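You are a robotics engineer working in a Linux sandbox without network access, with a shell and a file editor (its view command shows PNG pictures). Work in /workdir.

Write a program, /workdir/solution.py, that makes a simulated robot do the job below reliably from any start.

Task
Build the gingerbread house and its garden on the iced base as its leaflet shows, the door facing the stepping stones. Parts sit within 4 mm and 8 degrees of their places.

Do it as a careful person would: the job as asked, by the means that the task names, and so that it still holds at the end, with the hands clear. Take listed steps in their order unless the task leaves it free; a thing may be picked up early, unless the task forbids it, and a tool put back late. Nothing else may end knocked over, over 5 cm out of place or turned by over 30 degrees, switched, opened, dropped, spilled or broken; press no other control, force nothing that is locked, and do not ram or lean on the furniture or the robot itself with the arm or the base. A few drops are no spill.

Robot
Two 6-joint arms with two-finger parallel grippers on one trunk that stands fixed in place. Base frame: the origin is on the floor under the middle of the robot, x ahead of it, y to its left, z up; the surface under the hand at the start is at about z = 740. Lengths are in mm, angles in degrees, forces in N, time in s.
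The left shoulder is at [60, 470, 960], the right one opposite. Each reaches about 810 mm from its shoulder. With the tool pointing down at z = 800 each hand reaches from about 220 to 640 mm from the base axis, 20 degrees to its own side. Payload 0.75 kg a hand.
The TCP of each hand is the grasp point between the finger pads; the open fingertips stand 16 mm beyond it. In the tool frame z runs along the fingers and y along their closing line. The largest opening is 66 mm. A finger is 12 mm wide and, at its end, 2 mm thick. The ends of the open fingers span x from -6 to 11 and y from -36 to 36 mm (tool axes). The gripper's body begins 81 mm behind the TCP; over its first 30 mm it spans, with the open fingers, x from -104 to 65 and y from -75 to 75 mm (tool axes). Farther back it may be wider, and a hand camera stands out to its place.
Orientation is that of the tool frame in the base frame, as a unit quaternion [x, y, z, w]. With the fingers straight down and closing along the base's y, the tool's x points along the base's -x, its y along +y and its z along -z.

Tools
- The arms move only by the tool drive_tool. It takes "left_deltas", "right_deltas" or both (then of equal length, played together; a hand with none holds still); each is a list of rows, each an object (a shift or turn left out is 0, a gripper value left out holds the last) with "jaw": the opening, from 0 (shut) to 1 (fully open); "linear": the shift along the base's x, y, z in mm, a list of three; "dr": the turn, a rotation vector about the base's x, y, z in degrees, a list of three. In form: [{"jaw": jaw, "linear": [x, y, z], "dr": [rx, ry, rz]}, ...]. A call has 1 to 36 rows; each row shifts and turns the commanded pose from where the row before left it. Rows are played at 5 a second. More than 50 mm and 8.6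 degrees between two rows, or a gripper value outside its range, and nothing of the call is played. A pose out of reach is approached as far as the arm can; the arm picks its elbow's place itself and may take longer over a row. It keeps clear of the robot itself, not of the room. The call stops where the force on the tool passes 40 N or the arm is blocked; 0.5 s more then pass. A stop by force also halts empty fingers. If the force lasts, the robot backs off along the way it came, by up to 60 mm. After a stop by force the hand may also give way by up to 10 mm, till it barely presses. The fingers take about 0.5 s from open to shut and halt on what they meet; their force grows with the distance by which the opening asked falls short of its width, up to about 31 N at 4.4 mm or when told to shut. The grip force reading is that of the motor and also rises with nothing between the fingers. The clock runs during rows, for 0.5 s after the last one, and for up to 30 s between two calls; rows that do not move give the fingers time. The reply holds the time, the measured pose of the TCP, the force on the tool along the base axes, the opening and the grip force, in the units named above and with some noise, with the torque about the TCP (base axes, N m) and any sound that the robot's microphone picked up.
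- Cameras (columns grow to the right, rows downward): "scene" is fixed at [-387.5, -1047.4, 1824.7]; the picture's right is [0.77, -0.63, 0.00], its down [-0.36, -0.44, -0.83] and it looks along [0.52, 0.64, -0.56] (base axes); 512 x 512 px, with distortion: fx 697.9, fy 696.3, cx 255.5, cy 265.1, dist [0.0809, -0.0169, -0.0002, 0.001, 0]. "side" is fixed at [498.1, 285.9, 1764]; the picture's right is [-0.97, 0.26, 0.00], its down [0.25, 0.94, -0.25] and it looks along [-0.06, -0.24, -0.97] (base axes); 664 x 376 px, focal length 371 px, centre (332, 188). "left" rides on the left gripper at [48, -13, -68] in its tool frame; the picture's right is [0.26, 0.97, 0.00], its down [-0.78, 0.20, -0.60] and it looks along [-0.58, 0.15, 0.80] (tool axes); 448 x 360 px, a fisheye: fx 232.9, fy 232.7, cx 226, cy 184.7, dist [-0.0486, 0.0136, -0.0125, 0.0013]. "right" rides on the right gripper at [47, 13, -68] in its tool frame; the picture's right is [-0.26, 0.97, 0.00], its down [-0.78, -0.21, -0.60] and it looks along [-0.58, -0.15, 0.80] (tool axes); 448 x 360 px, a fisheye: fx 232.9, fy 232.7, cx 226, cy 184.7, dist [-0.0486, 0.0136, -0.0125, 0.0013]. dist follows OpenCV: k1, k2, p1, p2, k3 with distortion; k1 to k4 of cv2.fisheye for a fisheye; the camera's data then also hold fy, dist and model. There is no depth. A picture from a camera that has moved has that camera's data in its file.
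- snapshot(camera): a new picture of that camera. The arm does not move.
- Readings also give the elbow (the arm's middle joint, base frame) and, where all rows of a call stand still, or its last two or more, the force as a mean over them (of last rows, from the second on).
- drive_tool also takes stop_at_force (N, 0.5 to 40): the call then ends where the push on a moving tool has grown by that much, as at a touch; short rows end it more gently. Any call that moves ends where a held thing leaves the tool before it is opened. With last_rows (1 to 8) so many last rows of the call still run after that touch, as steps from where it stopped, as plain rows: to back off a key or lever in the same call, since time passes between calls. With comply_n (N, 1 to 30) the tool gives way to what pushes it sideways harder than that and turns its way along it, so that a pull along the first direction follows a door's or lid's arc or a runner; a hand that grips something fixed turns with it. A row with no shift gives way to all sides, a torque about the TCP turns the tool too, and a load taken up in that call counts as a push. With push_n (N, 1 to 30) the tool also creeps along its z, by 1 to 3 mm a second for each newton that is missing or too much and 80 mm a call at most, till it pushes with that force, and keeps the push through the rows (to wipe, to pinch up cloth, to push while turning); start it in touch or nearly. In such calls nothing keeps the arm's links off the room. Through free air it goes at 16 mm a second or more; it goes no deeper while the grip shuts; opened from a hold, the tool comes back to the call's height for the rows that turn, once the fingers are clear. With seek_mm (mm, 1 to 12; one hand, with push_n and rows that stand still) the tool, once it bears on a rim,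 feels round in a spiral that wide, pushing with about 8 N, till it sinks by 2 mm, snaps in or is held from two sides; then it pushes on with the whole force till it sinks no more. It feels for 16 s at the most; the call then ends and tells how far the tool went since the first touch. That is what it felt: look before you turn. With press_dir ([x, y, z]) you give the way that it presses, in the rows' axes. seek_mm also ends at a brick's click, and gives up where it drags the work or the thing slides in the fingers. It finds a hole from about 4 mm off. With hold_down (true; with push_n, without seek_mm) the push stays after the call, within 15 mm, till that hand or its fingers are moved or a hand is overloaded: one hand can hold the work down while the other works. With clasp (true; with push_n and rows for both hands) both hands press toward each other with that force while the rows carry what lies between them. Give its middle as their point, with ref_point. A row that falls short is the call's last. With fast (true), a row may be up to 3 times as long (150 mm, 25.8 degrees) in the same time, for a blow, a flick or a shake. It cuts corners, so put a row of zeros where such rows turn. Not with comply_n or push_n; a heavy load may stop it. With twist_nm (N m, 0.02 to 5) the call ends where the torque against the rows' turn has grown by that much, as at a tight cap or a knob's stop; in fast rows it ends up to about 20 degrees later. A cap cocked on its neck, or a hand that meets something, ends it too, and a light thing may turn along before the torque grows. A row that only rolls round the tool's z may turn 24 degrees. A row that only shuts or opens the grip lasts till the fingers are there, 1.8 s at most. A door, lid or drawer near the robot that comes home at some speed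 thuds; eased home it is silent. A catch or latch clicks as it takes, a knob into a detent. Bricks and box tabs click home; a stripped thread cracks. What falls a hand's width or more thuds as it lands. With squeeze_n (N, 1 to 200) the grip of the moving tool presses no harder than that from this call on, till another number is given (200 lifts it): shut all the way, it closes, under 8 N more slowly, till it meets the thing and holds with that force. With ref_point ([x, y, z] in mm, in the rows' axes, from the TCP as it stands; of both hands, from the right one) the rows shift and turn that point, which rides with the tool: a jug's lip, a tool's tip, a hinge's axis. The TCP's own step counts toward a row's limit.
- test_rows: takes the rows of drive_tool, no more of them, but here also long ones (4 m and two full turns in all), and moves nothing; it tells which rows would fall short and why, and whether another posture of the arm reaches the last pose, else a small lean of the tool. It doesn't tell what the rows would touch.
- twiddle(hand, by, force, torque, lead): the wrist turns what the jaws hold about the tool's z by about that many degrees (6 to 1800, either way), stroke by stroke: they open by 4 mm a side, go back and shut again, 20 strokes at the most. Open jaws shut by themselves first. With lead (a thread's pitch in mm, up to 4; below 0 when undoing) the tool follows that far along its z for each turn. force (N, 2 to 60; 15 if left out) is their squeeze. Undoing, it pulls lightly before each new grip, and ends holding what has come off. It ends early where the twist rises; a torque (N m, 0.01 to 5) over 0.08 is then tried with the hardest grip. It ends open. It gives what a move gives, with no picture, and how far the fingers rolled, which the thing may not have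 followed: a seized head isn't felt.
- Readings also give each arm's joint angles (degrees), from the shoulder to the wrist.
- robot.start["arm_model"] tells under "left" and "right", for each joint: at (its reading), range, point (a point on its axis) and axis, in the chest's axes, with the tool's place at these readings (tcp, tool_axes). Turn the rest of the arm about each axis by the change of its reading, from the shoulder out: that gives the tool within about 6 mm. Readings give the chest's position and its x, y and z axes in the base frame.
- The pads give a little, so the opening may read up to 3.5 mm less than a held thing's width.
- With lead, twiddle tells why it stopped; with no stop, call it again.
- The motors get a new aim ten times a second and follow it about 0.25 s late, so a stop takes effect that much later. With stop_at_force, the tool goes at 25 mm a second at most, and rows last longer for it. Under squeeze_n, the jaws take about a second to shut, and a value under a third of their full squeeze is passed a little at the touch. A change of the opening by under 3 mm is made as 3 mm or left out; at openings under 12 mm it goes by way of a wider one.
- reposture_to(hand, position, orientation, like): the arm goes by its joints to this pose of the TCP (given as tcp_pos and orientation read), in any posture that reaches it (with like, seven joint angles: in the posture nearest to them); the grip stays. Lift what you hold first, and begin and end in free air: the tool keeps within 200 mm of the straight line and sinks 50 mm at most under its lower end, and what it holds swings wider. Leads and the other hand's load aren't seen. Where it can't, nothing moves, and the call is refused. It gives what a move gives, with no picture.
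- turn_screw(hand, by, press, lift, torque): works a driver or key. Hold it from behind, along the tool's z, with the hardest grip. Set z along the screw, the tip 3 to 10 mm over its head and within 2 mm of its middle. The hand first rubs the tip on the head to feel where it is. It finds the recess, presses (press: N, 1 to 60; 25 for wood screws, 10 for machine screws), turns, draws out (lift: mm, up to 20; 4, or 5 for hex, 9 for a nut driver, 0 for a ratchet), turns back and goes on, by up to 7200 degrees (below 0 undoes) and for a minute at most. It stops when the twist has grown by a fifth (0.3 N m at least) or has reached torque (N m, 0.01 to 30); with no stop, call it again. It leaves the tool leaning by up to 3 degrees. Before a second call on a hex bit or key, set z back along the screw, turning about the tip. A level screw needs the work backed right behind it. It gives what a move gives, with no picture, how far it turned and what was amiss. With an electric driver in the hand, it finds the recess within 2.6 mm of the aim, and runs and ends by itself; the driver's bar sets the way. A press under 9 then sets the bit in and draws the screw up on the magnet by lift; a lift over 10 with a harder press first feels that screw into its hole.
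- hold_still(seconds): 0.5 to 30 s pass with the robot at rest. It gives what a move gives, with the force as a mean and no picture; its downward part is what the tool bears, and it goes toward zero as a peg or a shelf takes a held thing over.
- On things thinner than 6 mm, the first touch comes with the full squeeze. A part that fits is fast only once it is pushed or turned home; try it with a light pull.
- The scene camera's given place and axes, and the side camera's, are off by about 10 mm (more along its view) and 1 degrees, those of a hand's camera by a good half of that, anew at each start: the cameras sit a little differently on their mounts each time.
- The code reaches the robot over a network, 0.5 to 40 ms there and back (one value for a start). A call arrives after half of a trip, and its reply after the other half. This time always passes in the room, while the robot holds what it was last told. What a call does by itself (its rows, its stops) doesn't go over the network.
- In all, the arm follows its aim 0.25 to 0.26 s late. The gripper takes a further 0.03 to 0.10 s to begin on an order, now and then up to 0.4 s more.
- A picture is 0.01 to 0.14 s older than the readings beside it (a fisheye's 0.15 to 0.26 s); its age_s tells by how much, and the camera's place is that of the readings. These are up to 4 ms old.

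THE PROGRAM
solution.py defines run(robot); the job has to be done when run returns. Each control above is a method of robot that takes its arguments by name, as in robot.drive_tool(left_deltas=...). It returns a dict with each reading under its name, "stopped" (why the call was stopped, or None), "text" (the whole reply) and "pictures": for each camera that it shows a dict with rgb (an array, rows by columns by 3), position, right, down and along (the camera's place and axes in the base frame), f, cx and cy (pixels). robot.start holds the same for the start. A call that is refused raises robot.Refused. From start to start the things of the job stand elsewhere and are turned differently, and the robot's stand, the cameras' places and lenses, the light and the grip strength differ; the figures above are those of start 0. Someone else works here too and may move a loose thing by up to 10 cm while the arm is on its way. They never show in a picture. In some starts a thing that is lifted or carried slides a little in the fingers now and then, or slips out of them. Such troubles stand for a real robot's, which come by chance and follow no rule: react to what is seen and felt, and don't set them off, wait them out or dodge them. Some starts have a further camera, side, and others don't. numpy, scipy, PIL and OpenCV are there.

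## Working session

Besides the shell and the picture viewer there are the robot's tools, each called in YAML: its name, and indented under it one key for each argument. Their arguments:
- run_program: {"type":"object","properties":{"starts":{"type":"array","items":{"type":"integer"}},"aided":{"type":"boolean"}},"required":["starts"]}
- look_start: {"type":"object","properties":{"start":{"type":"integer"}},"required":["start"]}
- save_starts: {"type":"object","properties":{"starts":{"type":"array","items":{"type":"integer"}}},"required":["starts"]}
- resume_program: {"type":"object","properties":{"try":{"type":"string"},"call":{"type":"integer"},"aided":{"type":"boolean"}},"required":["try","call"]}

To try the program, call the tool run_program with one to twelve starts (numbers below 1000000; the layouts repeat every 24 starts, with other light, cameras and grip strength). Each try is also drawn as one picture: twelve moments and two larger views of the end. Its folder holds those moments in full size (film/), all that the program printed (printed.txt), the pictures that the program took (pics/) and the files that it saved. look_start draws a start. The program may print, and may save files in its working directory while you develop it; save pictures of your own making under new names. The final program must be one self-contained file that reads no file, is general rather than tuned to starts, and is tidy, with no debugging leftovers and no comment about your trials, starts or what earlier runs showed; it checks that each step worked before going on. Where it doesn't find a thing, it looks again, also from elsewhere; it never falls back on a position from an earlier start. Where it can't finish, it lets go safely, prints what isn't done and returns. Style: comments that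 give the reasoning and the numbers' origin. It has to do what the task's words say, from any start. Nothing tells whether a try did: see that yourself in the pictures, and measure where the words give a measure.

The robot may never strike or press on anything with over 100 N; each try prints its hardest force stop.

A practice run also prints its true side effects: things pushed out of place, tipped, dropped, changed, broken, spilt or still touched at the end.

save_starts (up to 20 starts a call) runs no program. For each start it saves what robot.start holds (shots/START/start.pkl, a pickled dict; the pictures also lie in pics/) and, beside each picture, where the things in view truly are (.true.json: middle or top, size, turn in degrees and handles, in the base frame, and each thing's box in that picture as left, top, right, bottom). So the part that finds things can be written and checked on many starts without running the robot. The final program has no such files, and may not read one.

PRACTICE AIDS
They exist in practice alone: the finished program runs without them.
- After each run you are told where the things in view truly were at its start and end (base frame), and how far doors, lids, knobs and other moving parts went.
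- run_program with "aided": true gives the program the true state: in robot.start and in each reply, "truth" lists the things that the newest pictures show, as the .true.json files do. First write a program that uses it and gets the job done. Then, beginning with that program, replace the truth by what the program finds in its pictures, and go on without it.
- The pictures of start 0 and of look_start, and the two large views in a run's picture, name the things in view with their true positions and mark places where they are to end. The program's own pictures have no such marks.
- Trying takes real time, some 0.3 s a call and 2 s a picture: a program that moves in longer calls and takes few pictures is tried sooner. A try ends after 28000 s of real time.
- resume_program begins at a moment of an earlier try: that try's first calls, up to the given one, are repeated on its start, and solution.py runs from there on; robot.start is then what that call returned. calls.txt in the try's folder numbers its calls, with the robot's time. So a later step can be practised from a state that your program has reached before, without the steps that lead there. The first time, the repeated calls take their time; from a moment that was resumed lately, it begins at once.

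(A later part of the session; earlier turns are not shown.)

```bash
cd /workdir; cat src/m_build.py
```

```text
# ---------------------------------------------------------------------------------------------
# The job
# ---------------------------------------------------------------------------------------------

def at_rest(kind, seat):
    return raised(seat, -FALL.get(kind, 0))


def sits(thing, seat):
    """Whether a part is as near its place as the task asks, 4 mm and 8 degrees.

    What is to take another part must stand more upright than that. A lollipop's ball swings out
    as far as the hole lets it lean.
    """
    off, angle = misfit(thing, at_rest(thing.kind, seat))
    return (off < (4.5 if thing.kind == 'lollipop' else 3.5)
            and angle < (4 if thing.kind in ('wall', 'footed tree') else 8))


class Builder(Handler):
    def __init__(self, robot):
        super().__init__(robot)
        self.rack_place = None   # where the rack stood at first
        self.arranged = False    # base and rack stand within reach
        self.doubtful = False    # something may have moved unseen
        # Odd pictures can also leave a fit or a plan with nothing to work on.
        self.mishaps = (Trouble, robot.Refused, ValueError, LookupError, cv2.error)

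    def go_home(self):
        for arm in sorted(self.arms, key=lambda arm: -abs(arm.pose[1, 3])):
            with contextlib.suppress(Trouble):
                self.send_home(arm)

    def prepare(self):
        self.go_home()
        self.calibrate(4)
        self.survey()
        self.rack_place, self.doubtful = Thing('rack', self.rack.pose), bool(self.missing)

    def write_off(self):
        self.missing += [thing.kind for thing in self.things if thing.lost]
        self.things = [thing for thing in self.things if not thing.lost]

    def take_stock(self):
        """After a mishap: look the table over, follow the holders, and find what is lost."""
        self.write_off()
        self.go_home()
        self.floor = TABLE + 125
        try:
            views = self.overview()
            for holder in [thing for thing in self.things if thing.kind in HOLDERS]:
                self.follow(holder, views)
        finally:
            self.floor = TABLE
        self.review()
        self.write_off()
        self.find_missing(views)
        for kind, seat in self.todo():   # a part may have slipped right into its place
            if not any(kind in BEARS.get(other, ()) for other, _ in self.todo()):
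                for thing, like in itertools.product(self.loose(kind), seat @ SYMMETRY[kind]):
                    if sits(thing, self.base.pose @ like):
                        thing.seat = like
        self.doubtful = False

    def follow(self, holder, views):
        """If a holder has been moved, find it; what it carries has gone along."""
        fit, group = self.fit(holder.kind, holder.pose, views, [holder]), [holder, *self.riders(holder)]

        def backing(fit):
            carry = fit.pose[None] @ inverse(holder.pose)
            return sum(agreements(thing.kind, carry @ thing.pose, views, 2)[0] for thing in group)

        if fit.match < 0.5:
            guesses = sweep(holder.kind, flat(0, 0, 0), views,
                            [thing for thing in self.things if thing not in group],
                            allowed=lambda ground: norm(ground - holder.centre) < 130)
            guesses = [guess @ turn(2, 180 * (guess[:3, 0] @ holder.pose[:3, 0] < 0)) @ shift(x)
                       for guess in guesses for x in ((-41, 0, 41) if holder is self.rack else (0,))]
            fits = [self.fit(holder.kind, guess, views, group) for guess in guesses]
            fit = max([fit] + [each for each in fits if each.match > 0.5], key=backing)
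        if norm(fit.thing.centre - holder.centre) > 4 and fit.match > 0.3:
            self.shift_holder(holder, flat(*fit.pose[:2, 3], yaw_of(fit.pose), holder.pose[2, 3]))
            self.arranged = False

    def inspect(self, thing):
        """A close look at a part, to bring its pose up to date."""
        fit = self.examine(thing, 0.55)
        if fit.match < (0.4 if upright(thing.kind, thing.pose) else 0.47):
            thing.lost = True
            raise Trouble(f'the {thing.kind} is no longer where it was')
        thing.pose = fit.pose

    def take(self, things, seat_costs=None):
        """Pick up the handiest of these parts; returns the arm that holds it."""
        seat_costs = seat_costs or dict.fromkeys(self.arms, LAYING[things[0].kind])
        plan, doubted = self.plan_pick(things, seat_costs), None
        for _ in range(3):
            if plan:
                self.inspect(plan[0])
                plan = self.plan_pick(plan[:1], seat_costs)
            if not plan:
                break
            if self.pick(*plan, trust=doubted is not None and misfit(plan[0], doubted)[0] < 3):
                return plan[1]
            doubted = plan[0].pose
        self.arranged = False
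        raise Trouble(f'no {things[0].kind} can be reached')

    def arrange(self):
        """The arms are too short for the kit as it is laid out: draw rack and base nearer."""
        self.arranged = self.setbacks > 2   # if this keeps failing, make do as things stand
        for holder, costs in ((self.rack, self.rack_costs), (self.base, self.base_costs)):
            for _ in range(8):
                step = self.plan_site(holder, costs(), [self.rack_place] * (holder is self.base))
                if not norm(step):
                    break
                self.haul(holder, step)
        self.arranged = True

    def haul(self, holder, step):
        """Shift a holder by a step; but if a loose part lies in its way, only move that aside."""
        others = [thing for thing in self.standing(*self.riders(holder)) if thing.kind in RESTS]
        hits = self.in_the_way(holder, step, [thing for thing in others if thing.seat is None])
        if hits:
            lane = [Thing(holder.kind, moved(holder.pose, share * step)) for share in (0.5, 1, 1.15)]
            arm = self.take(hits[:1])
            self.put_down(arm, self.plan_put_down(arm, None, lane))
        else:
            self.drag(holder, step)
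            self.find_holder(holder)

    def find_holder(self, holder):
        if holder is self.base:
            self.calibration.base_moved()
            self.calibrate(3)
        else:
            views = [self.look(apply(holder.pose, [x, 0, 30]), distances=(220, 260, 300))
                     for x in (-60, 60)]
            self.shift_holder(holder, self.fit(holder.kind, holder.pose, views, [holder], 2).pose)

    def verify(self, thing, views):
        """See that a built-in part is at its seat, or else count it as loose again."""
        pose = self.base.pose @ thing.seat
        spots, fits = apply(pose, PART_BALLS[thing.kind][:, :3]), []
        for side in (None, pose[:3, 1], -pose[:3, 1], pose[:3, 0]):
            if side is not None:
                with contextlib.suppress(Trouble):
                    views = views[-1:] + [self.look(spots, wish=from_side(side + Z), but=[thing])]
                    self.sight_base(views[-1:])
            pose = self.base.pose @ thing.seat
            for loose in (0.7, 2.5):
                fits.append(self.fit(thing.kind, at_rest(thing.kind, pose), views, [thing], loose))
                if fits[-1].match > 0.45 and sits(fits[-1].thing, pose):
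                    return
        fits.append(self.refit(thing.kind, at_rest(thing.kind, pose), views, [thing]))
        fit = max(fits, key=lambda fit: fit.match)
        # But for a roof, what bears another part is held in place by it, and mostly hidden.
        borne = [other for other in self.built() if thing in self.bearers(other.kind, other.seat)]
        if fit.count > 25 and (thing.kind == 'roof' or not borne):
            thing.pose, thing.lost = fit.pose, fit.match < 0.45
            for each in [thing, *borne]:
                each.seat = None
            print(f'The {thing.kind} is not at its place.')
            self.doubtful = True

    def review(self):
        """Verify all that is built, the latest first, in pictures from all round."""
        views = []
        for bearing in (45, 135, 225, 315) if self.built() else ():
            with contextlib.suppress(Trouble):
                way = self.base.pose[:3, :3] @ turn(2, bearing)[:3, 0]
                views.append(self.look(self.base.centre + 45 * way + 35 * Z,
                                       distances=(220, 260, 320), wish=from_side(way + Z)))
        self.sight_base(views)
        for thing in self.built()[::-1]:
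            if thing.seat is not None:
                self.verify(thing, views)

    def build_in(self, kind, seat):
        """One step toward getting a part to this seat."""
        arm = next((arm for arm in self.arms if arm.load), None)
        strays = sorted((thing for thing in self.riders(self.base) if thing.seat is None),
                        key=lambda thing: -thing.centre[2])
        if arm and arm.load.kind != kind:
            self.put_down(arm, self.plan_put_down(arm))
            return
        seat_costs = self.seat_costs(kind, seat)
        if arm and np.isfinite(self.plan_seating(arm, self.base.pose @ seat)[0]):
            thing, views = arm.load, self.seat(arm, seat)
            if views:
                self.sight_base(views)
                self.verify(thing, views)
        elif arm and (kind in PLATES or kind == 'cap' and arm.hold[2, 2] > 0):   # upside down
            self.hand_over(arm, seat_costs)
        elif arm:
            self.put_down(arm, self.plan_put_down(arm, seat_costs))
        elif strays and strays[0].kind != kind:
            self.take(strays[:1])
        elif self.loose(kind):
            self.take(strays[:1] or self.loose(kind), seat_costs)
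        else:
            raise Trouble(f'no {kind} can be found')

    def put_rack_back(self):
        for _ in range(3):
            step = (self.rack_place.centre - self.rack.centre) * [1, 1, 0]
            if norm(step) > 20:
                self.haul(self.rack, step)

    def step(self):
        """Do the next thing that needs doing; returns whether all is done."""
        if not self.rack_place:
            self.prepare()
        elif self.doubtful:
            self.take_stock()
        elif not self.todo():
            if self.setbacks < 4:
                self.put_rack_back()
            self.review()
            return not self.todo()
        elif not self.arranged and not any(arm.load for arm in self.arms):
            self.arrange()
        else:
            self.build_in(*self.todo()[0])
        return False

    def work(self):
        """Go on till all is done, or till many steps in a row have built nothing in."""
        idle, least = 0, len(PARTS)
        while idle < 30:
            try:
                if self.step():
                    return
            except self.mishaps as trouble:
                print(f'Looking again: {trouble}.')
                self.doubtful, self.setbacks = True, self.setbacks + 1
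            idle += 1
            if len(self.todo()) < least:
                idle, least, self.setbacks = 0, len(self.todo()), 0

    def wind_up(self):
        """Lay down what is still held, take the hands away, and say what is not done."""
        for arm, _ in itertools.product(self.arms, range(3)):
            with contextlib.suppress(*self.mishaps):
                if arm.load:
                    self.put_down(arm, self.plan_put_down(arm))
            self.setbacks += 1
        with contextlib.suppress(*self.mishaps):
            if self.rack_place:
                self.put_rack_back()
        with contextlib.suppress(*self.mishaps):
            self.go_home()
        if self.todo():
            print('Not built in: ' + ', '.join(kind for kind, _ in self.todo()) + '.')
        else:
            print('The house and its garden are built.')
        if self.rack_place and norm(self.rack_place.centre - self.rack.centre) > 50:
            print('The rack is not back at its place.')


def run(robot):
    builder = Builder(robot)
    builder.work()
    builder.wind_up()
```

```bash
cd /workdir; cat src/j_grasps.py src/k_plan.py
```

```text
# ---------------------------------------------------------------------------------------------
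# The ways to hold each kind
# ---------------------------------------------------------------------------------------------

# The turns that leave a part looking the same.
SPINS = turn(2, span(0, 345, 15))
SYMMETRY = {kind: turn(2, [0, 180]) for kind in PLATES}
SYMMETRY.update({'roof': shift()[None], 'lollipop': SPINS, 'stem': SPINS, 'cap': SPINS,
                 'candy stick': np.vstack([SPINS, SPINS @ turn(0, 180)])})


def fingertips(past=0.0):
    """Turns a frame into a tool pose whose fingertips reach `past` beyond that frame's origin."""
    return shift(-TIP_X, 0, np.asarray(past) - TIP_Z)


class Grasps:
    """Tool poses in a part's frame, with the part's width there and a cost for a poor hold.

    Each stands for all that its part's symmetry makes of it, as the hand cannot tell those apart.
    """

    def __init__(self, kind, *sets):
        tools, widths, costs = (np.concatenate(column) for column in zip(*sets))
        balls = carried(tools, hand_balls(widths + 6))
        free = (Thing(kind, shift()).distance(balls[..., :3], 20) - balls[..., 3]).min(-1) > 0.5
        self.kind, self.tools, self.widths, self.costs = kind, tools[free], widths[free], costs[free]

    def around(self, pose):
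        """The tool poses at a part, by grasp and by symmetry."""
        return pose @ SYMMETRY[self.kind] @ self.tools[:, None]


def by_faces(solid):
    """A plate between the pads, from any side. Off its middle, a push turns it in the grip."""
    step = max(solid.size[0] / 4, 6.5)
    tilts = np.r_[span(-60, 60, 10), span(80, 280, 20)]
    x, z, tilt, roll = grid(step * np.arange(4), span(6, 2 * solid.size[2], 0.8 * step), tilts,
                            (0, 180))
    tools = shift(x, 0, z) @ aim(0, tilt, roll) @ fingertips()
    across, back = grid((-4, 0, 4), (1, 5, 9, 13, 17))
    pad = apply(tools, np.c_[TIP_X + across, 0 * back, TIP_Z - back])
    inside = solid.planar(pad[..., 0], pad[..., 2]) < 0
    cover, root = inside.mean(1), apply(tools, [TIP_X, 0, TIP_Z - 30])
    keep = (cover > 0.55) & (inside[:, back < 6].mean(1) > 0.8)
    keep &= solid.planar(root[:, 0], root[:, 2]) > -3   # no deeper than the hand backs off
    costs = 4 * (1 - cover) + np.abs(pad[..., 0].mean(1)) / 12
    return tools[keep], np.full(keep.sum(), solid.thick), costs[keep]


def by_rim(solid):
    """A plate that has fallen flat, between two places on its rim that face each other."""
    points, normals = along(np.vstack([solid.outline, solid.outline[:1]]), 6)
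    i, j = np.nonzero(norm(points[:, None] - points) > 0)
    line = points[i] - points[j]
    slant = np.maximum(angle_between(line, normals[i]), angle_between(-line, normals[j]))
    middle = (points[i] + points[j]) / 2
    costs = 6 + slant / 6 + norm(middle - solid.centre[::2]) / 10
    good = np.flatnonzero((slant < 24) & (norm(line) < OPEN - 5) & (middle[:, 0] >= 0)
                          & (solid.planar(*middle.T) < -2))
    pick, tilt = grid(good[np.argsort(costs[good])[:40]], (-30, -15, 0, 15, 30))
    past = solid.thick / 2 - 1 - TIP_HALF * np.abs(np.sin(np.radians(tilt)))
    frames = shift(middle[pick, 0], 0, middle[pick, 1]) @ turn(0, 90)
    tools = frames @ aim(heading(line[pick]) - 90, tilt) @ fingertips(past)
    return (np.vstack([tools, tools @ shift(2 * TIP_X) @ turn(2, 180)]),
            np.tile(norm(line[pick]), 2), np.tile(costs[pick], 2))


def about_axis(width, heights, pasts, tilts, bearings=(0,), rolls=(0, 180), axis=(0, 0, 0)):
    """A round part, at these heights on its axis. The farther past that, the safer the hold."""
    height, past, bearing, tilt, roll = grid(heights, pasts, bearings, tilts, rolls)
    tools = shift(*axis[:2], height) @ aim(bearing, tilt, roll) @ fingertips(past)
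    return tools, np.full(len(tools), width), 0.4 * (max(pasts) - past) + 0.02 * np.abs(height)


GRASPS = {kind: Grasps(kind, by_faces(SOLIDS[kind][0]), by_rim(SOLIDS[kind][0])) for kind in PLATES}
GRASPS.update({kind: Grasps(kind, about_axis(*how)) for kind, how in {
    'roof': (19.0, [17], [2, 5], [0, 10, 20, *span(30, 54, 4)], span(0, 345, 15), (0, 180), KNOB),
    'candy stick': (9.0, [0, -22], [1, 2.5, 4], span(40, 140, 10)),
    'lollipop': (23.0, [0], [4], span(0, 110, 5), [0], span(0, 345, 15)),
    'stem': (18.0, [19, 24], [3, 6], span(0, 130, 5)),
    'cap': (28.5, [5.5], [2, 3, 4], [*span(0, 50, 5), *span(130, 180, 10)])}.items()})


# ---------------------------------------------------------------------------------------------
# Planning: which hand takes a part and how, and where the holders must stand for that
# ---------------------------------------------------------------------------------------------
# Costs are in rough units of risk; an endless cost means that it cannot be done.

BACK = 42.0   # the hand comes and goes along its fingers from this far
HAND_OVER, RELAY = 6.0, 9.0
# The heights over its seat at which a part can catch on something: the rim of a slot or hole,
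# the walls' top and the ends of the two notches, the footed tree's tips and the end of its slit,
# the stem's pin. A roof and the candy stick are just laid on.
GATES = {kind: [SLOT_DEPTH] for kind in RESTS}
GATES.update({'window gable': [51, 27.7, 23], 'door gable': [51, 27.7, 23],
              'pointed tree': [58, 29], 'stem': [HOLE_DEPTH], 'lollipop': [HOLE_DEPTH],
              'cap': [8], 'roof': [], 'candy stick': []})
ENTRY = {kind: max(gates, default=5) for kind, gates in GATES.items()}
FOOT = {'wall': 54, 'footed tree': 15, 'fence': 25}   # half the length that goes into a slot
# What rests on a part of each kind.
BEARS = {'wall': ('window gable', 'door gable'), 'window gable': ('roof',), 'door gable': ('roof',),
         'roof': ('candy stick',), 'footed tree': ('pointed tree',), 'stem': ('cap',)}


def entry_tilt(kind):
    """The tilt that lifts one end of a plate's foot 8 mm over the other; 0 if it has no foot."""
    return np.degrees(np.arcsin(4 / FOOT.get(kind, np.inf)))


def strain(arm, tools, rise=25.0):
    """The cost of working at tool poses, by how near the joints come to their limits."""
    costs = np.full(tools.shape[:-2], np.inf)
    steep = tools[..., 2, 2] < -0.4   # any flatter and the wrist would touch the table
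    tools = tools[steep]
    slack = np.min([arm.slack(poses) for poses in
                    (tools, tools @ shift(z=-BACK), raised(tools, rise))], axis=0)
    costs[steep] = np.where(slack > 0, 7 * np.exp(-slack / 12) + 2 + 2 * tools[:, 2, 2], np.inf)
    return costs


def crowding(tools, widths, things, clearance=gap_to, least=0.3):
    """The cost of working at tool poses, by how near the slightly opened hand comes to things.

    Fingertips may all but touch what a part lies on. Farther back the hand is less well known
    and swings wider, so it keeps up to 8 mm more, also on its way in and out.
    """
    body = np.vstack([BODY + [0, 0, -back, 8] for back in (0, 25, 50)])
    fingers = hand_balls(widths + 7)[..., :-len(BODY), :]
    fingers[..., 3] += np.clip(0.14 * (TIP_Z - 12 - fingers[..., 2]), 0, 7)
    balls = np.concatenate([carried(tools, fingers), carried(tools, body)], -2)
    gaps = clearance(balls, things) if len(tools) else np.zeros(0)
    return np.where(gaps > least, 4 * np.exp(-gaps / 2.5), np.inf)


def laying_costs(kind):
    """For each grasp: nothing if the part can be laid on the table with it, else a high cost."""
    tools = GRASPS[kind].around(RESTS[kind][0])
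    lowest = carried(tools, hand_balls(GRASPS[kind].widths[:, None] + 7)) @ [0, 0, 1, -1]
    return np.where(((tools[..., 2, 2] < -0.62) & (lowest.min(-1) > -0.5)).any(1), 0.0, 30.0)


LAYING = {kind: laying_costs(kind) for kind in RESTS}


def best_pass(held, width, grasps, costs, able=True):
    """The cheapest grasp for the other hand that keeps clear of a hand at `held` on the part."""
    tools = grasps.around(shift())
    able = able & (angle_between(tools[..., :3, 2], held[:3, 2]) > 55)
    costs = np.where(able, costs[:, None], np.inf)
    giver = carried(held, hand_balls(width + 16))
    giver[-len(BODY):, 3] += 8
    order = np.argsort(costs, axis=None)[:min(np.isfinite(costs).sum(), 600)]
    for batch in np.array_split(order, len(order) // 40 + 1) if len(order) else []:
        rows, columns = np.unravel_index(batch, costs.shape)
        takers = carried(tools[rows, columns], hand_balls(grasps.widths[rows] + 16))
        gaps = ball_gaps(takers, giver)
        total = np.where(gaps > 3.5, costs[rows, columns] + 4 * np.exp(-gaps / 5), np.inf)
        for best in np.argsort(total)[:np.isfinite(total).sum()]:
            tool = tools[rows[best], columns[best]]
            backed = np.array([takers[best] - BACK * tool[:, 2], takers[best] + BACK * held[:, 2]])
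            if ball_gaps(backed, giver).min() > 14:   # the gap opens as either hand backs off
                return total[best], tool, grasps.widths[rows[best]]
    return np.inf, None, None


def swept(holder, step):
    """Points on a holder's rim all along a shift."""
    x, y = SOLIDS[holder.kind][0].size[:2]
    rim = along(np.array([(x, -y), (x, y), (-x, y), (-x, -y), (x, -y)]), 12)[0]
    rim = np.vstack([rim, np.transpose(grid((-x, x), (-y, y)))])
    rim = apply(holder.pose, np.insert(rim, 2, 3, axis=1))
    return rim + np.linspace(0, 1, int(norm(step) / 12) + 2)[:, None, None] * step


class Planner(Surveyor):
    def __init__(self, robot):
        super().__init__(robot)
        self.seatings = self.ways_to_seat()

    @staticmethod
    def ways_to_seat():
        """For each part of the leaflet: its grasps, in the base's frame, that the rest leaves free."""
        built, seatings = [Thing('base', shift())], []
        for kind, seat in PARTS:
            grasps = GRASPS[kind]
            tools = grasps.around(seat)
            rows, columns = np.nonzero(tools[..., 2, 2] < -0.55)
            costs = crowding(tools[rows, columns], grasps.widths[rows], built) + grasps.costs[rows]
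            keep = np.flatnonzero(costs < costs.min() + 4)
            keep = np.random.default_rng(0).permutation(keep)[:220]   # a sample tells enough
            seatings.append((rows[keep], tools[rows, columns][keep], costs[keep]))
            built.append(Thing(kind, seat))
        return seatings

    def built(self):
        """The parts that are built in, in the leaflet's order."""
        return sorted((thing for thing in self.things if thing.seat is not None),
                      key=lambda thing: [kind for kind, _ in PARTS].index(thing.kind))

    def empty(self, seat):
        return all(norm((seat - thing.seat)[:3, 3]) > 1 for thing in self.built())

    def todo(self):
        return [(kind, seat) for kind, seat in PARTS if self.empty(seat)]

    def loose(self, kind):
        return [thing for thing in self.standing() if thing.kind == kind and thing.seat is None]

    def effort(self, arm, tools, widths, but, rise=25.0, least=0.3):
        """The cost for an arm to work at tool poses among all standing things but one."""
        costs = strain(arm, tools, rise)
        able = np.isfinite(costs)
        if able.any():
            forearms = carried(arm.links(arm.solve(tools[able]))[2], FOREARM_BALLS)
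            costs[able] += np.where(self.clearance(forearms, self.standing(but)) > 10, 0, np.inf)
            costs[able] += crowding(tools[able], np.broadcast_to(widths, able.shape)[able],
                                    self.standing(but), self.clearance, least)
        return costs

    def offers(self, arm, kind, pose, but=None, rise=25.0, extra=0.0):
        """The costs, by grasp and symmetry, for an arm to hold a part at a pose."""
        grasps = GRASPS[kind]
        costs = np.outer(grasps.costs + extra, np.ones(len(SYMMETRY[kind])))
        rows = np.isfinite(costs[:, 0])
        costs[rows] += self.effort(arm, grasps.around(pose)[rows], grasps.widths[rows, None], but,
                                   rise)
        return costs

    def seat_costs(self, kind, seat):
        """For each arm, the cost of seating a part with each grasp."""
        return {arm: self.offers(arm, kind, self.base.pose @ seat, rise=ENTRY[kind] + 25).min(1)
                for arm in self.arms}

    def plan_pick(self, things, seat_costs):
        """The cheapest way to get one of these parts on its way: (thing, arm, grasp, width)."""
        best = (np.inf, None)
        for thing, arm in itertools.product(things, self.arms):
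            grasps, costs = GRASPS[thing.kind], self.offers(arm, thing.kind, thing.pose, thing)
            tools = grasps.around(shift())[np.arange(len(costs)), costs.argmin(1)]
            costs, passed = costs.min(1), seat_costs[self.other(arm)]
            least = min(each.min() for each in seat_costs.values())
            totals = costs + np.minimum(seat_costs[arm], least + 25 + LAYING[thing.kind])
            for row in np.argsort(costs)[:160] if thing.kind in PLATES else []:
                if costs[row] + HAND_OVER + passed.min() >= min(totals.min(), best[0]):
                    break
                totals[row] = min(totals[row], costs[row] + HAND_OVER
                                  + best_pass(tools[row], grasps.widths[row], grasps, passed)[0])
            totals += self.whim(len(totals))
            row = totals.argmin()
            if totals[row] < best[0]:
                best = totals[row], (thing, arm, tools[row], grasps.widths[row])
        return best[1]

    def plan_seating(self, arm, pose):
        """The cost of putting the load down at a pose, and the like pose that suits its hold best.

        If the load has slid, the fingertips may land first; it then drops the last 2 mm.
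        """
        poses = pose @ SYMMETRY[arm.load.kind]
        tools = poses @ inverse(arm.hold)
        costs = self.effort(arm, tools, arm.width, None, ENTRY[arm.load.kind] + 15, -2.0)
        if norm(pose[:3, 3] - arm.load.pose[:3, 3]) < 80:   # so near, it had best not turn much
            costs += angle_between(poses[:, :3, :2].sum(-1), arm.load.pose[:3, :2].sum(-1)) / 10
        return costs.min(), poses[costs.argmin()]

    def plan_entry(self, arm, pose):
        """The poses by which the load goes down into its seat: for each stage a list of them.

        A slot leaves 0.6 mm of play to each side, no more than the arm scatters. So a plate goes
        in with one corner first, which needs a true aim only across the slot. It then slides up
        to the slot's end and is set level, guided by the slot.
        """
        if arm.load.kind in FALL:   # as far down as the fingers stay clear
            poses = shift(z=span(-4, 3, 0.5)) @ pose
            room = gap_to(carried(poses @ inverse(arm.hold), hand_balls(arm.gap)), self.standing())
            return [[poses[np.argmax(room >= min(1.5, room[-1]))]]]
        foot = FOOT.get(arm.load.kind)
        stages = [[raised(pose, gate - 4)] for gate in GATES[arm.load.kind]]
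        if foot:
            shares = np.array([1, -1, 0.5, -0.5, 0.01])
            sides, tilts = np.sign(shares), shares * entry_tilt(arm.load.kind)
            inside, at_end = (stages[0][0] @ shift(sides * (foot + gap)) @ turn(1, tilts)
                              @ shift(-sides * foot) for gap in (-2.5, 2))
            costs = self.effort(arm, inside @ inverse(arm.hold), arm.width, None)
            best = np.argmin(np.minimum(costs, 50) - 6 * np.abs(shares))
            stages = [[inside[best]], [at_end[best], stages[0][0] @ shift(2 * sides[best])]]
        return stages + [[raised(pose, -2)]]

    def plan_pass(self, arm, seat_costs, taker_only=False):
        """The other hand's grasp on the load: one that seats it, or else lets it be passed back."""
        grasps, held, taker = GRASPS[arm.load.kind], inverse(arm.hold), self.other(arm)
        able = True
        if taker_only:   # the load stays where it is
            tools = grasps.around(arm.load.pose)
            able = np.minimum(taker.slack(tools), taker.slack(tools @ shift(z=-BACK - 15))) > 0
        _, tool, width = best_pass(held, arm.width, grasps, seat_costs[taker], able)
        costs = grasps.costs.copy()
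        for _ in range(40 if tool is None else 0):
            _, tool, width = best_pass(held, arm.width, grasps, costs, able)
            if tool is None or best_pass(tool, width, grasps, seat_costs[arm])[1] is not None:
                break
            like = angle_between(grasps.around(shift())[..., :3, 2], tool[:3, 2]).min(1) < 5
            costs[like] = np.inf
        if tool is None:
            raise Trouble(f'the {arm.load.kind} cannot be passed on')
        return tool, width

    def plan_meeting(self, arm, grasp, width):
        """Where a hand holds its load out for the other's grasp: low, and not over the house."""
        taker = self.other(arm)
        x, y, z, bearing, tilt, roll = grid((270, 350, 430, 510), span(-180, 180, 90), (880, 940),
                                            span(15, 105, 30), (30, 50, 70, 90), span(0, 330, 30))
        gives = shift(x, y, z) @ aim(arm.sign * bearing, tilt, roll)
        takes = gives @ arm.hold @ grasp
        slack = np.min([each.slack(poses @ shift(z=-back)) for back in (0, BACK + 15)
                        for each, poses in ((arm, gives), (taker, takes))], axis=0)
        costs = 7 * np.exp(-slack / 12) + (z - 880) / 60
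        costs += 3 * (self.base.distance(np.c_[x, y, 0 * z + TABLE + 9], 30) < 30)
        costs += np.abs(arm.solve(gives) - arm.q).max(1) / 90 + self.whim(len(gives))
        for i in np.argsort(np.where(slack > 3, costs, np.inf))[:min((slack > 3).sum(), 400)]:
            backs, forearms = shift(z=[0, -BACK - 15, -BACK - 40]), len(FOREARM_BALLS)
            giving = arm.balls(arm.solve(gives[i] @ backs), OPEN)
            taking = taker.balls(taker.solve(takes[i] @ backs), OPEN)
            if (self.clearance(giving, self.standing()).min() > self.ROOMY + 5
                    and self.clearance(taking, self.standing()).min() > self.ROOMY + 5
                    and ball_gaps(taking[:, -forearms:], giving[0]).min() > self.ALOOF
                    and ball_gaps(taking, giving[0, -forearms:]).min() > self.ALOOF):
                return gives[i]
        raise Trouble('the hands have nowhere to meet')

    def plan_put_down(self, arm, seat_costs=None, keep_off=()):
        """A free spot for the load, from where it can be taken to its seat (if costs are given)."""
        load, things = arm.load, self.standing() + list(keep_off)
        rests = [moved(rest, -apply(rest, load.middle) * [1, 1, 0]) for rest in RESTS[load.kind]]
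        x, y = grid(span(210, 700, 25), span(self.right_end + 30, self.left_end - 30, 25))
        spots = np.c_[x, y, 0 * x + TABLE + 8]
        spots = spots[np.all([thing.distance(spots) > 35 for thing in things], axis=0)]
        takers = [each for each in self.arms if seat_costs and np.isfinite(seat_costs[each]).any()]
        far = {each: norm(spots - each.shoulder) for each in self.arms}
        remote = np.maximum(far[arm], np.min([far[each] for each in takers or [arm]], axis=0))
        spots, offers = spots[np.argsort(np.abs(remote - 520) + 30 * self.whim(len(spots)))], []
        # If the load has slid far into the hand, it has to fall the last bit.
        for fall, spot, rest in itertools.product((0, 5, 12, 25), spots[:90], rests):
            poses = flat(*spot[:2], span(0, 330, 30), TABLE + fall) @ rest
            balls = carried(poses, PART_BALLS[load.kind])
            x, y = balls[..., 0], balls[..., 1]
            inside = ((x > 195) & (y > self.right_end + 15) & (y < self.left_end - 20)).all(1)
            for pose in poses[inside & (gap_to(balls, things) > 26)]:
                cost, pose = self.plan_seating(arm, pose)
                if np.isfinite(cost) and takers:
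                    cost += min(self.offers(each, load.kind, pose, extra=seat_costs[each]).min()
                                for each in takers)
                if np.isfinite(cost):
                    offers.append((cost + 30 * (rest is not rests[0]) + 2 * fall, raised(pose, -fall)))
            if len(offers) > 40:
                break
        if not offers:
            raise Trouble(f'no free spot for the {load.kind}')
        return min(offers, key=lambda offer: offer[0])[1]

    def riders(self, holder):
        """The things that stand in or lie on a holder."""
        return [thing for thing in self.standing(holder) if thing.kind in RESTS
                and holder.distance(np.r_[thing.centre[:2], TABLE + 9][None], 1)[0] <= 0
                and thing.centre[2] > TABLE + 18]

    def in_the_way(self, holder, step, others):
        """The things that a holder would come too near on a shift."""
        rim, hits = swept(holder, step), []
        for thing in others:
            gaps = thing.distance(np.vstack([rim, rim + 11 * Z]), 30).min(1)
            if gaps.min() < (min(14.0, gaps[0] - 1.5) if thing.kind not in RESTS else 22.0):
                hits.append(thing)
        return hits

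    def plan_site(self, holder, costs_at, keep_off=()):
        """The best shift for a holder. Loose parts in its way count against it."""
        x, y = grid(span(-300, 60, 20), span(-160, 160, 20))
        steps = np.c_[x, y, 0 * x]
        others = self.standing(holder, *self.riders(holder)) + list(keep_off)
        near, right, _ = swept(holder, 0 * Z)[0].min(0)
        # It stays clear of the robot's platform, of the table's end and of the work on the left.
        steps = steps[(x >= min(205 - near, 0)) & (y >= min(self.right_end - right, 0))
                      & (y <= max(self.left_end - 110 - holder.centre[1], 0))]
        hits = [self.in_the_way(holder, step, others) if norm(step) else [] for step in steps]
        able = [i for i, hit in enumerate(hits) if all(thing.kind in RESTS for thing in hit)]
        costs = costs_at(shift(*steps[able].T) @ holder.pose) + [
            RELAY * len(hits[i]) + norm(steps[i]) / 40 + 5 * (norm(steps[i]) > 0) for i in able]
        return steps[able[costs.argmin()]]

    def rack_costs(self):
        """Gives the cost, for poses of the rack, of taking its plates out. Any miss costs 100."""
        ways = []
        for thing in self.riders(self.rack):
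            costs = np.repeat(GRASPS[thing.kind].costs, len(SYMMETRY[thing.kind]))
            tools = GRASPS[thing.kind].around(thing.pose).reshape(-1, 4, 4)
            widths = np.repeat(GRASPS[thing.kind].widths, len(SYMMETRY[thing.kind]))
            steep = tools[:, 2, 2] < -0.6
            costs = costs[steep] + crowding(tools[steep], widths[steep], [self.rack])
            ways.append(inverse(self.rack.pose) @ tools[steep][costs < costs.min() + 1.5])
        return lambda poses: sum((np.minimum(strain(self.arms[0], poses[:, None] @ tools).min(1), 100)
                                  for tools in ways), np.zeros(len(poses)))

    def base_costs(self):
        """Gives the cost, for poses of the base, of building the rest. Any miss costs 100."""
        jobs, left = [], {kind: itertools.cycle(self.loose(kind) or [None]) for kind in RESTS}
        for (kind, seat), seating in zip(PARTS, self.seatings):
            if self.empty(seat):
                thing = next(left[kind])
                picks = [strain(arm, GRASPS[kind].around(thing.pose)).min(1) if thing else
                         np.zeros(len(GRASPS[kind].costs)) for arm in self.arms]
                detour = min(np.min(picks), 7) + (HAND_OVER if kind in PLATES else RELAY + 6)
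                jobs.append((ENTRY[kind] + 25, seating, np.minimum(picks, detour)))

        def costs_at(poses):
            total = np.zeros(len(poses))
            for rise, (rows, tools, costs), picks in jobs:
                tools = poses[:, None] @ tools
                room = self.clearance(carried(tools, BODY[[0, 6, 9, 12]]), []) > 8
                total += np.min([np.where(room, strain(arm, tools, rise) + costs + pick[rows], 100)
                                 for arm, pick in zip(self.arms, picks)], axis=(0, 2)).clip(0, 100)
            return total
        return costs_at

    def plan_drag(self, holder, step):
        """The arm, and the pose in a free slot, with which to drag a holder by a step."""
        slots = SLOTS if holder is self.base else [(x, 0, 8.2, 186) for x in RACK_SLOTS]
        top = SOLIDS[holder.kind][-1].half[-1, 1]
        tools = []
        for x, y, length, width in slots:
            reach = max(length, width) / 2 - 13
            place, tilt, roll = grid(np.linspace(-reach, reach, int(reach / 5) + 1),
                                     span(-45, 45, 15), (0, 180))
            tools.append(flat(x, y, 90 * (width > length), top) @ shift(place) @ aim(0, tilt, roll))
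        tools = holder.pose @ np.vstack(tools)
        # Pulled off its middle, a holder swings round; pushed from behind, it swerves.
        lever = (tools[:, :3, 3] - holder.centre) @ np.transpose([unit(step), np.cross(Z, unit(step))])
        costs = np.abs(lever[:, 1]) / 6 + np.maximum(-lever[:, 0], 0) / 12
        tools, others = tools @ fingertips(), self.standing(holder)
        costs += crowding(raised(tools, -3), np.zeros(len(tools)), others, self.clearance)
        costs += crowding(moved(tools, step), np.zeros(len(tools)),
                          self.standing(holder, *self.riders(holder)), self.clearance)
        costs = np.array([costs + strain(arm, tools) + strain(arm, moved(tools, step + 25 * unit(step)))
                          + self.whim(len(tools)) for arm in self.arms])
        if not np.isfinite(costs.min()):
            raise Trouble(f'no slot of the {holder.kind} is in reach')
        side, best = np.unravel_index(costs.argmin(), costs.shape)
        return self.arms[side], tools[best]
```

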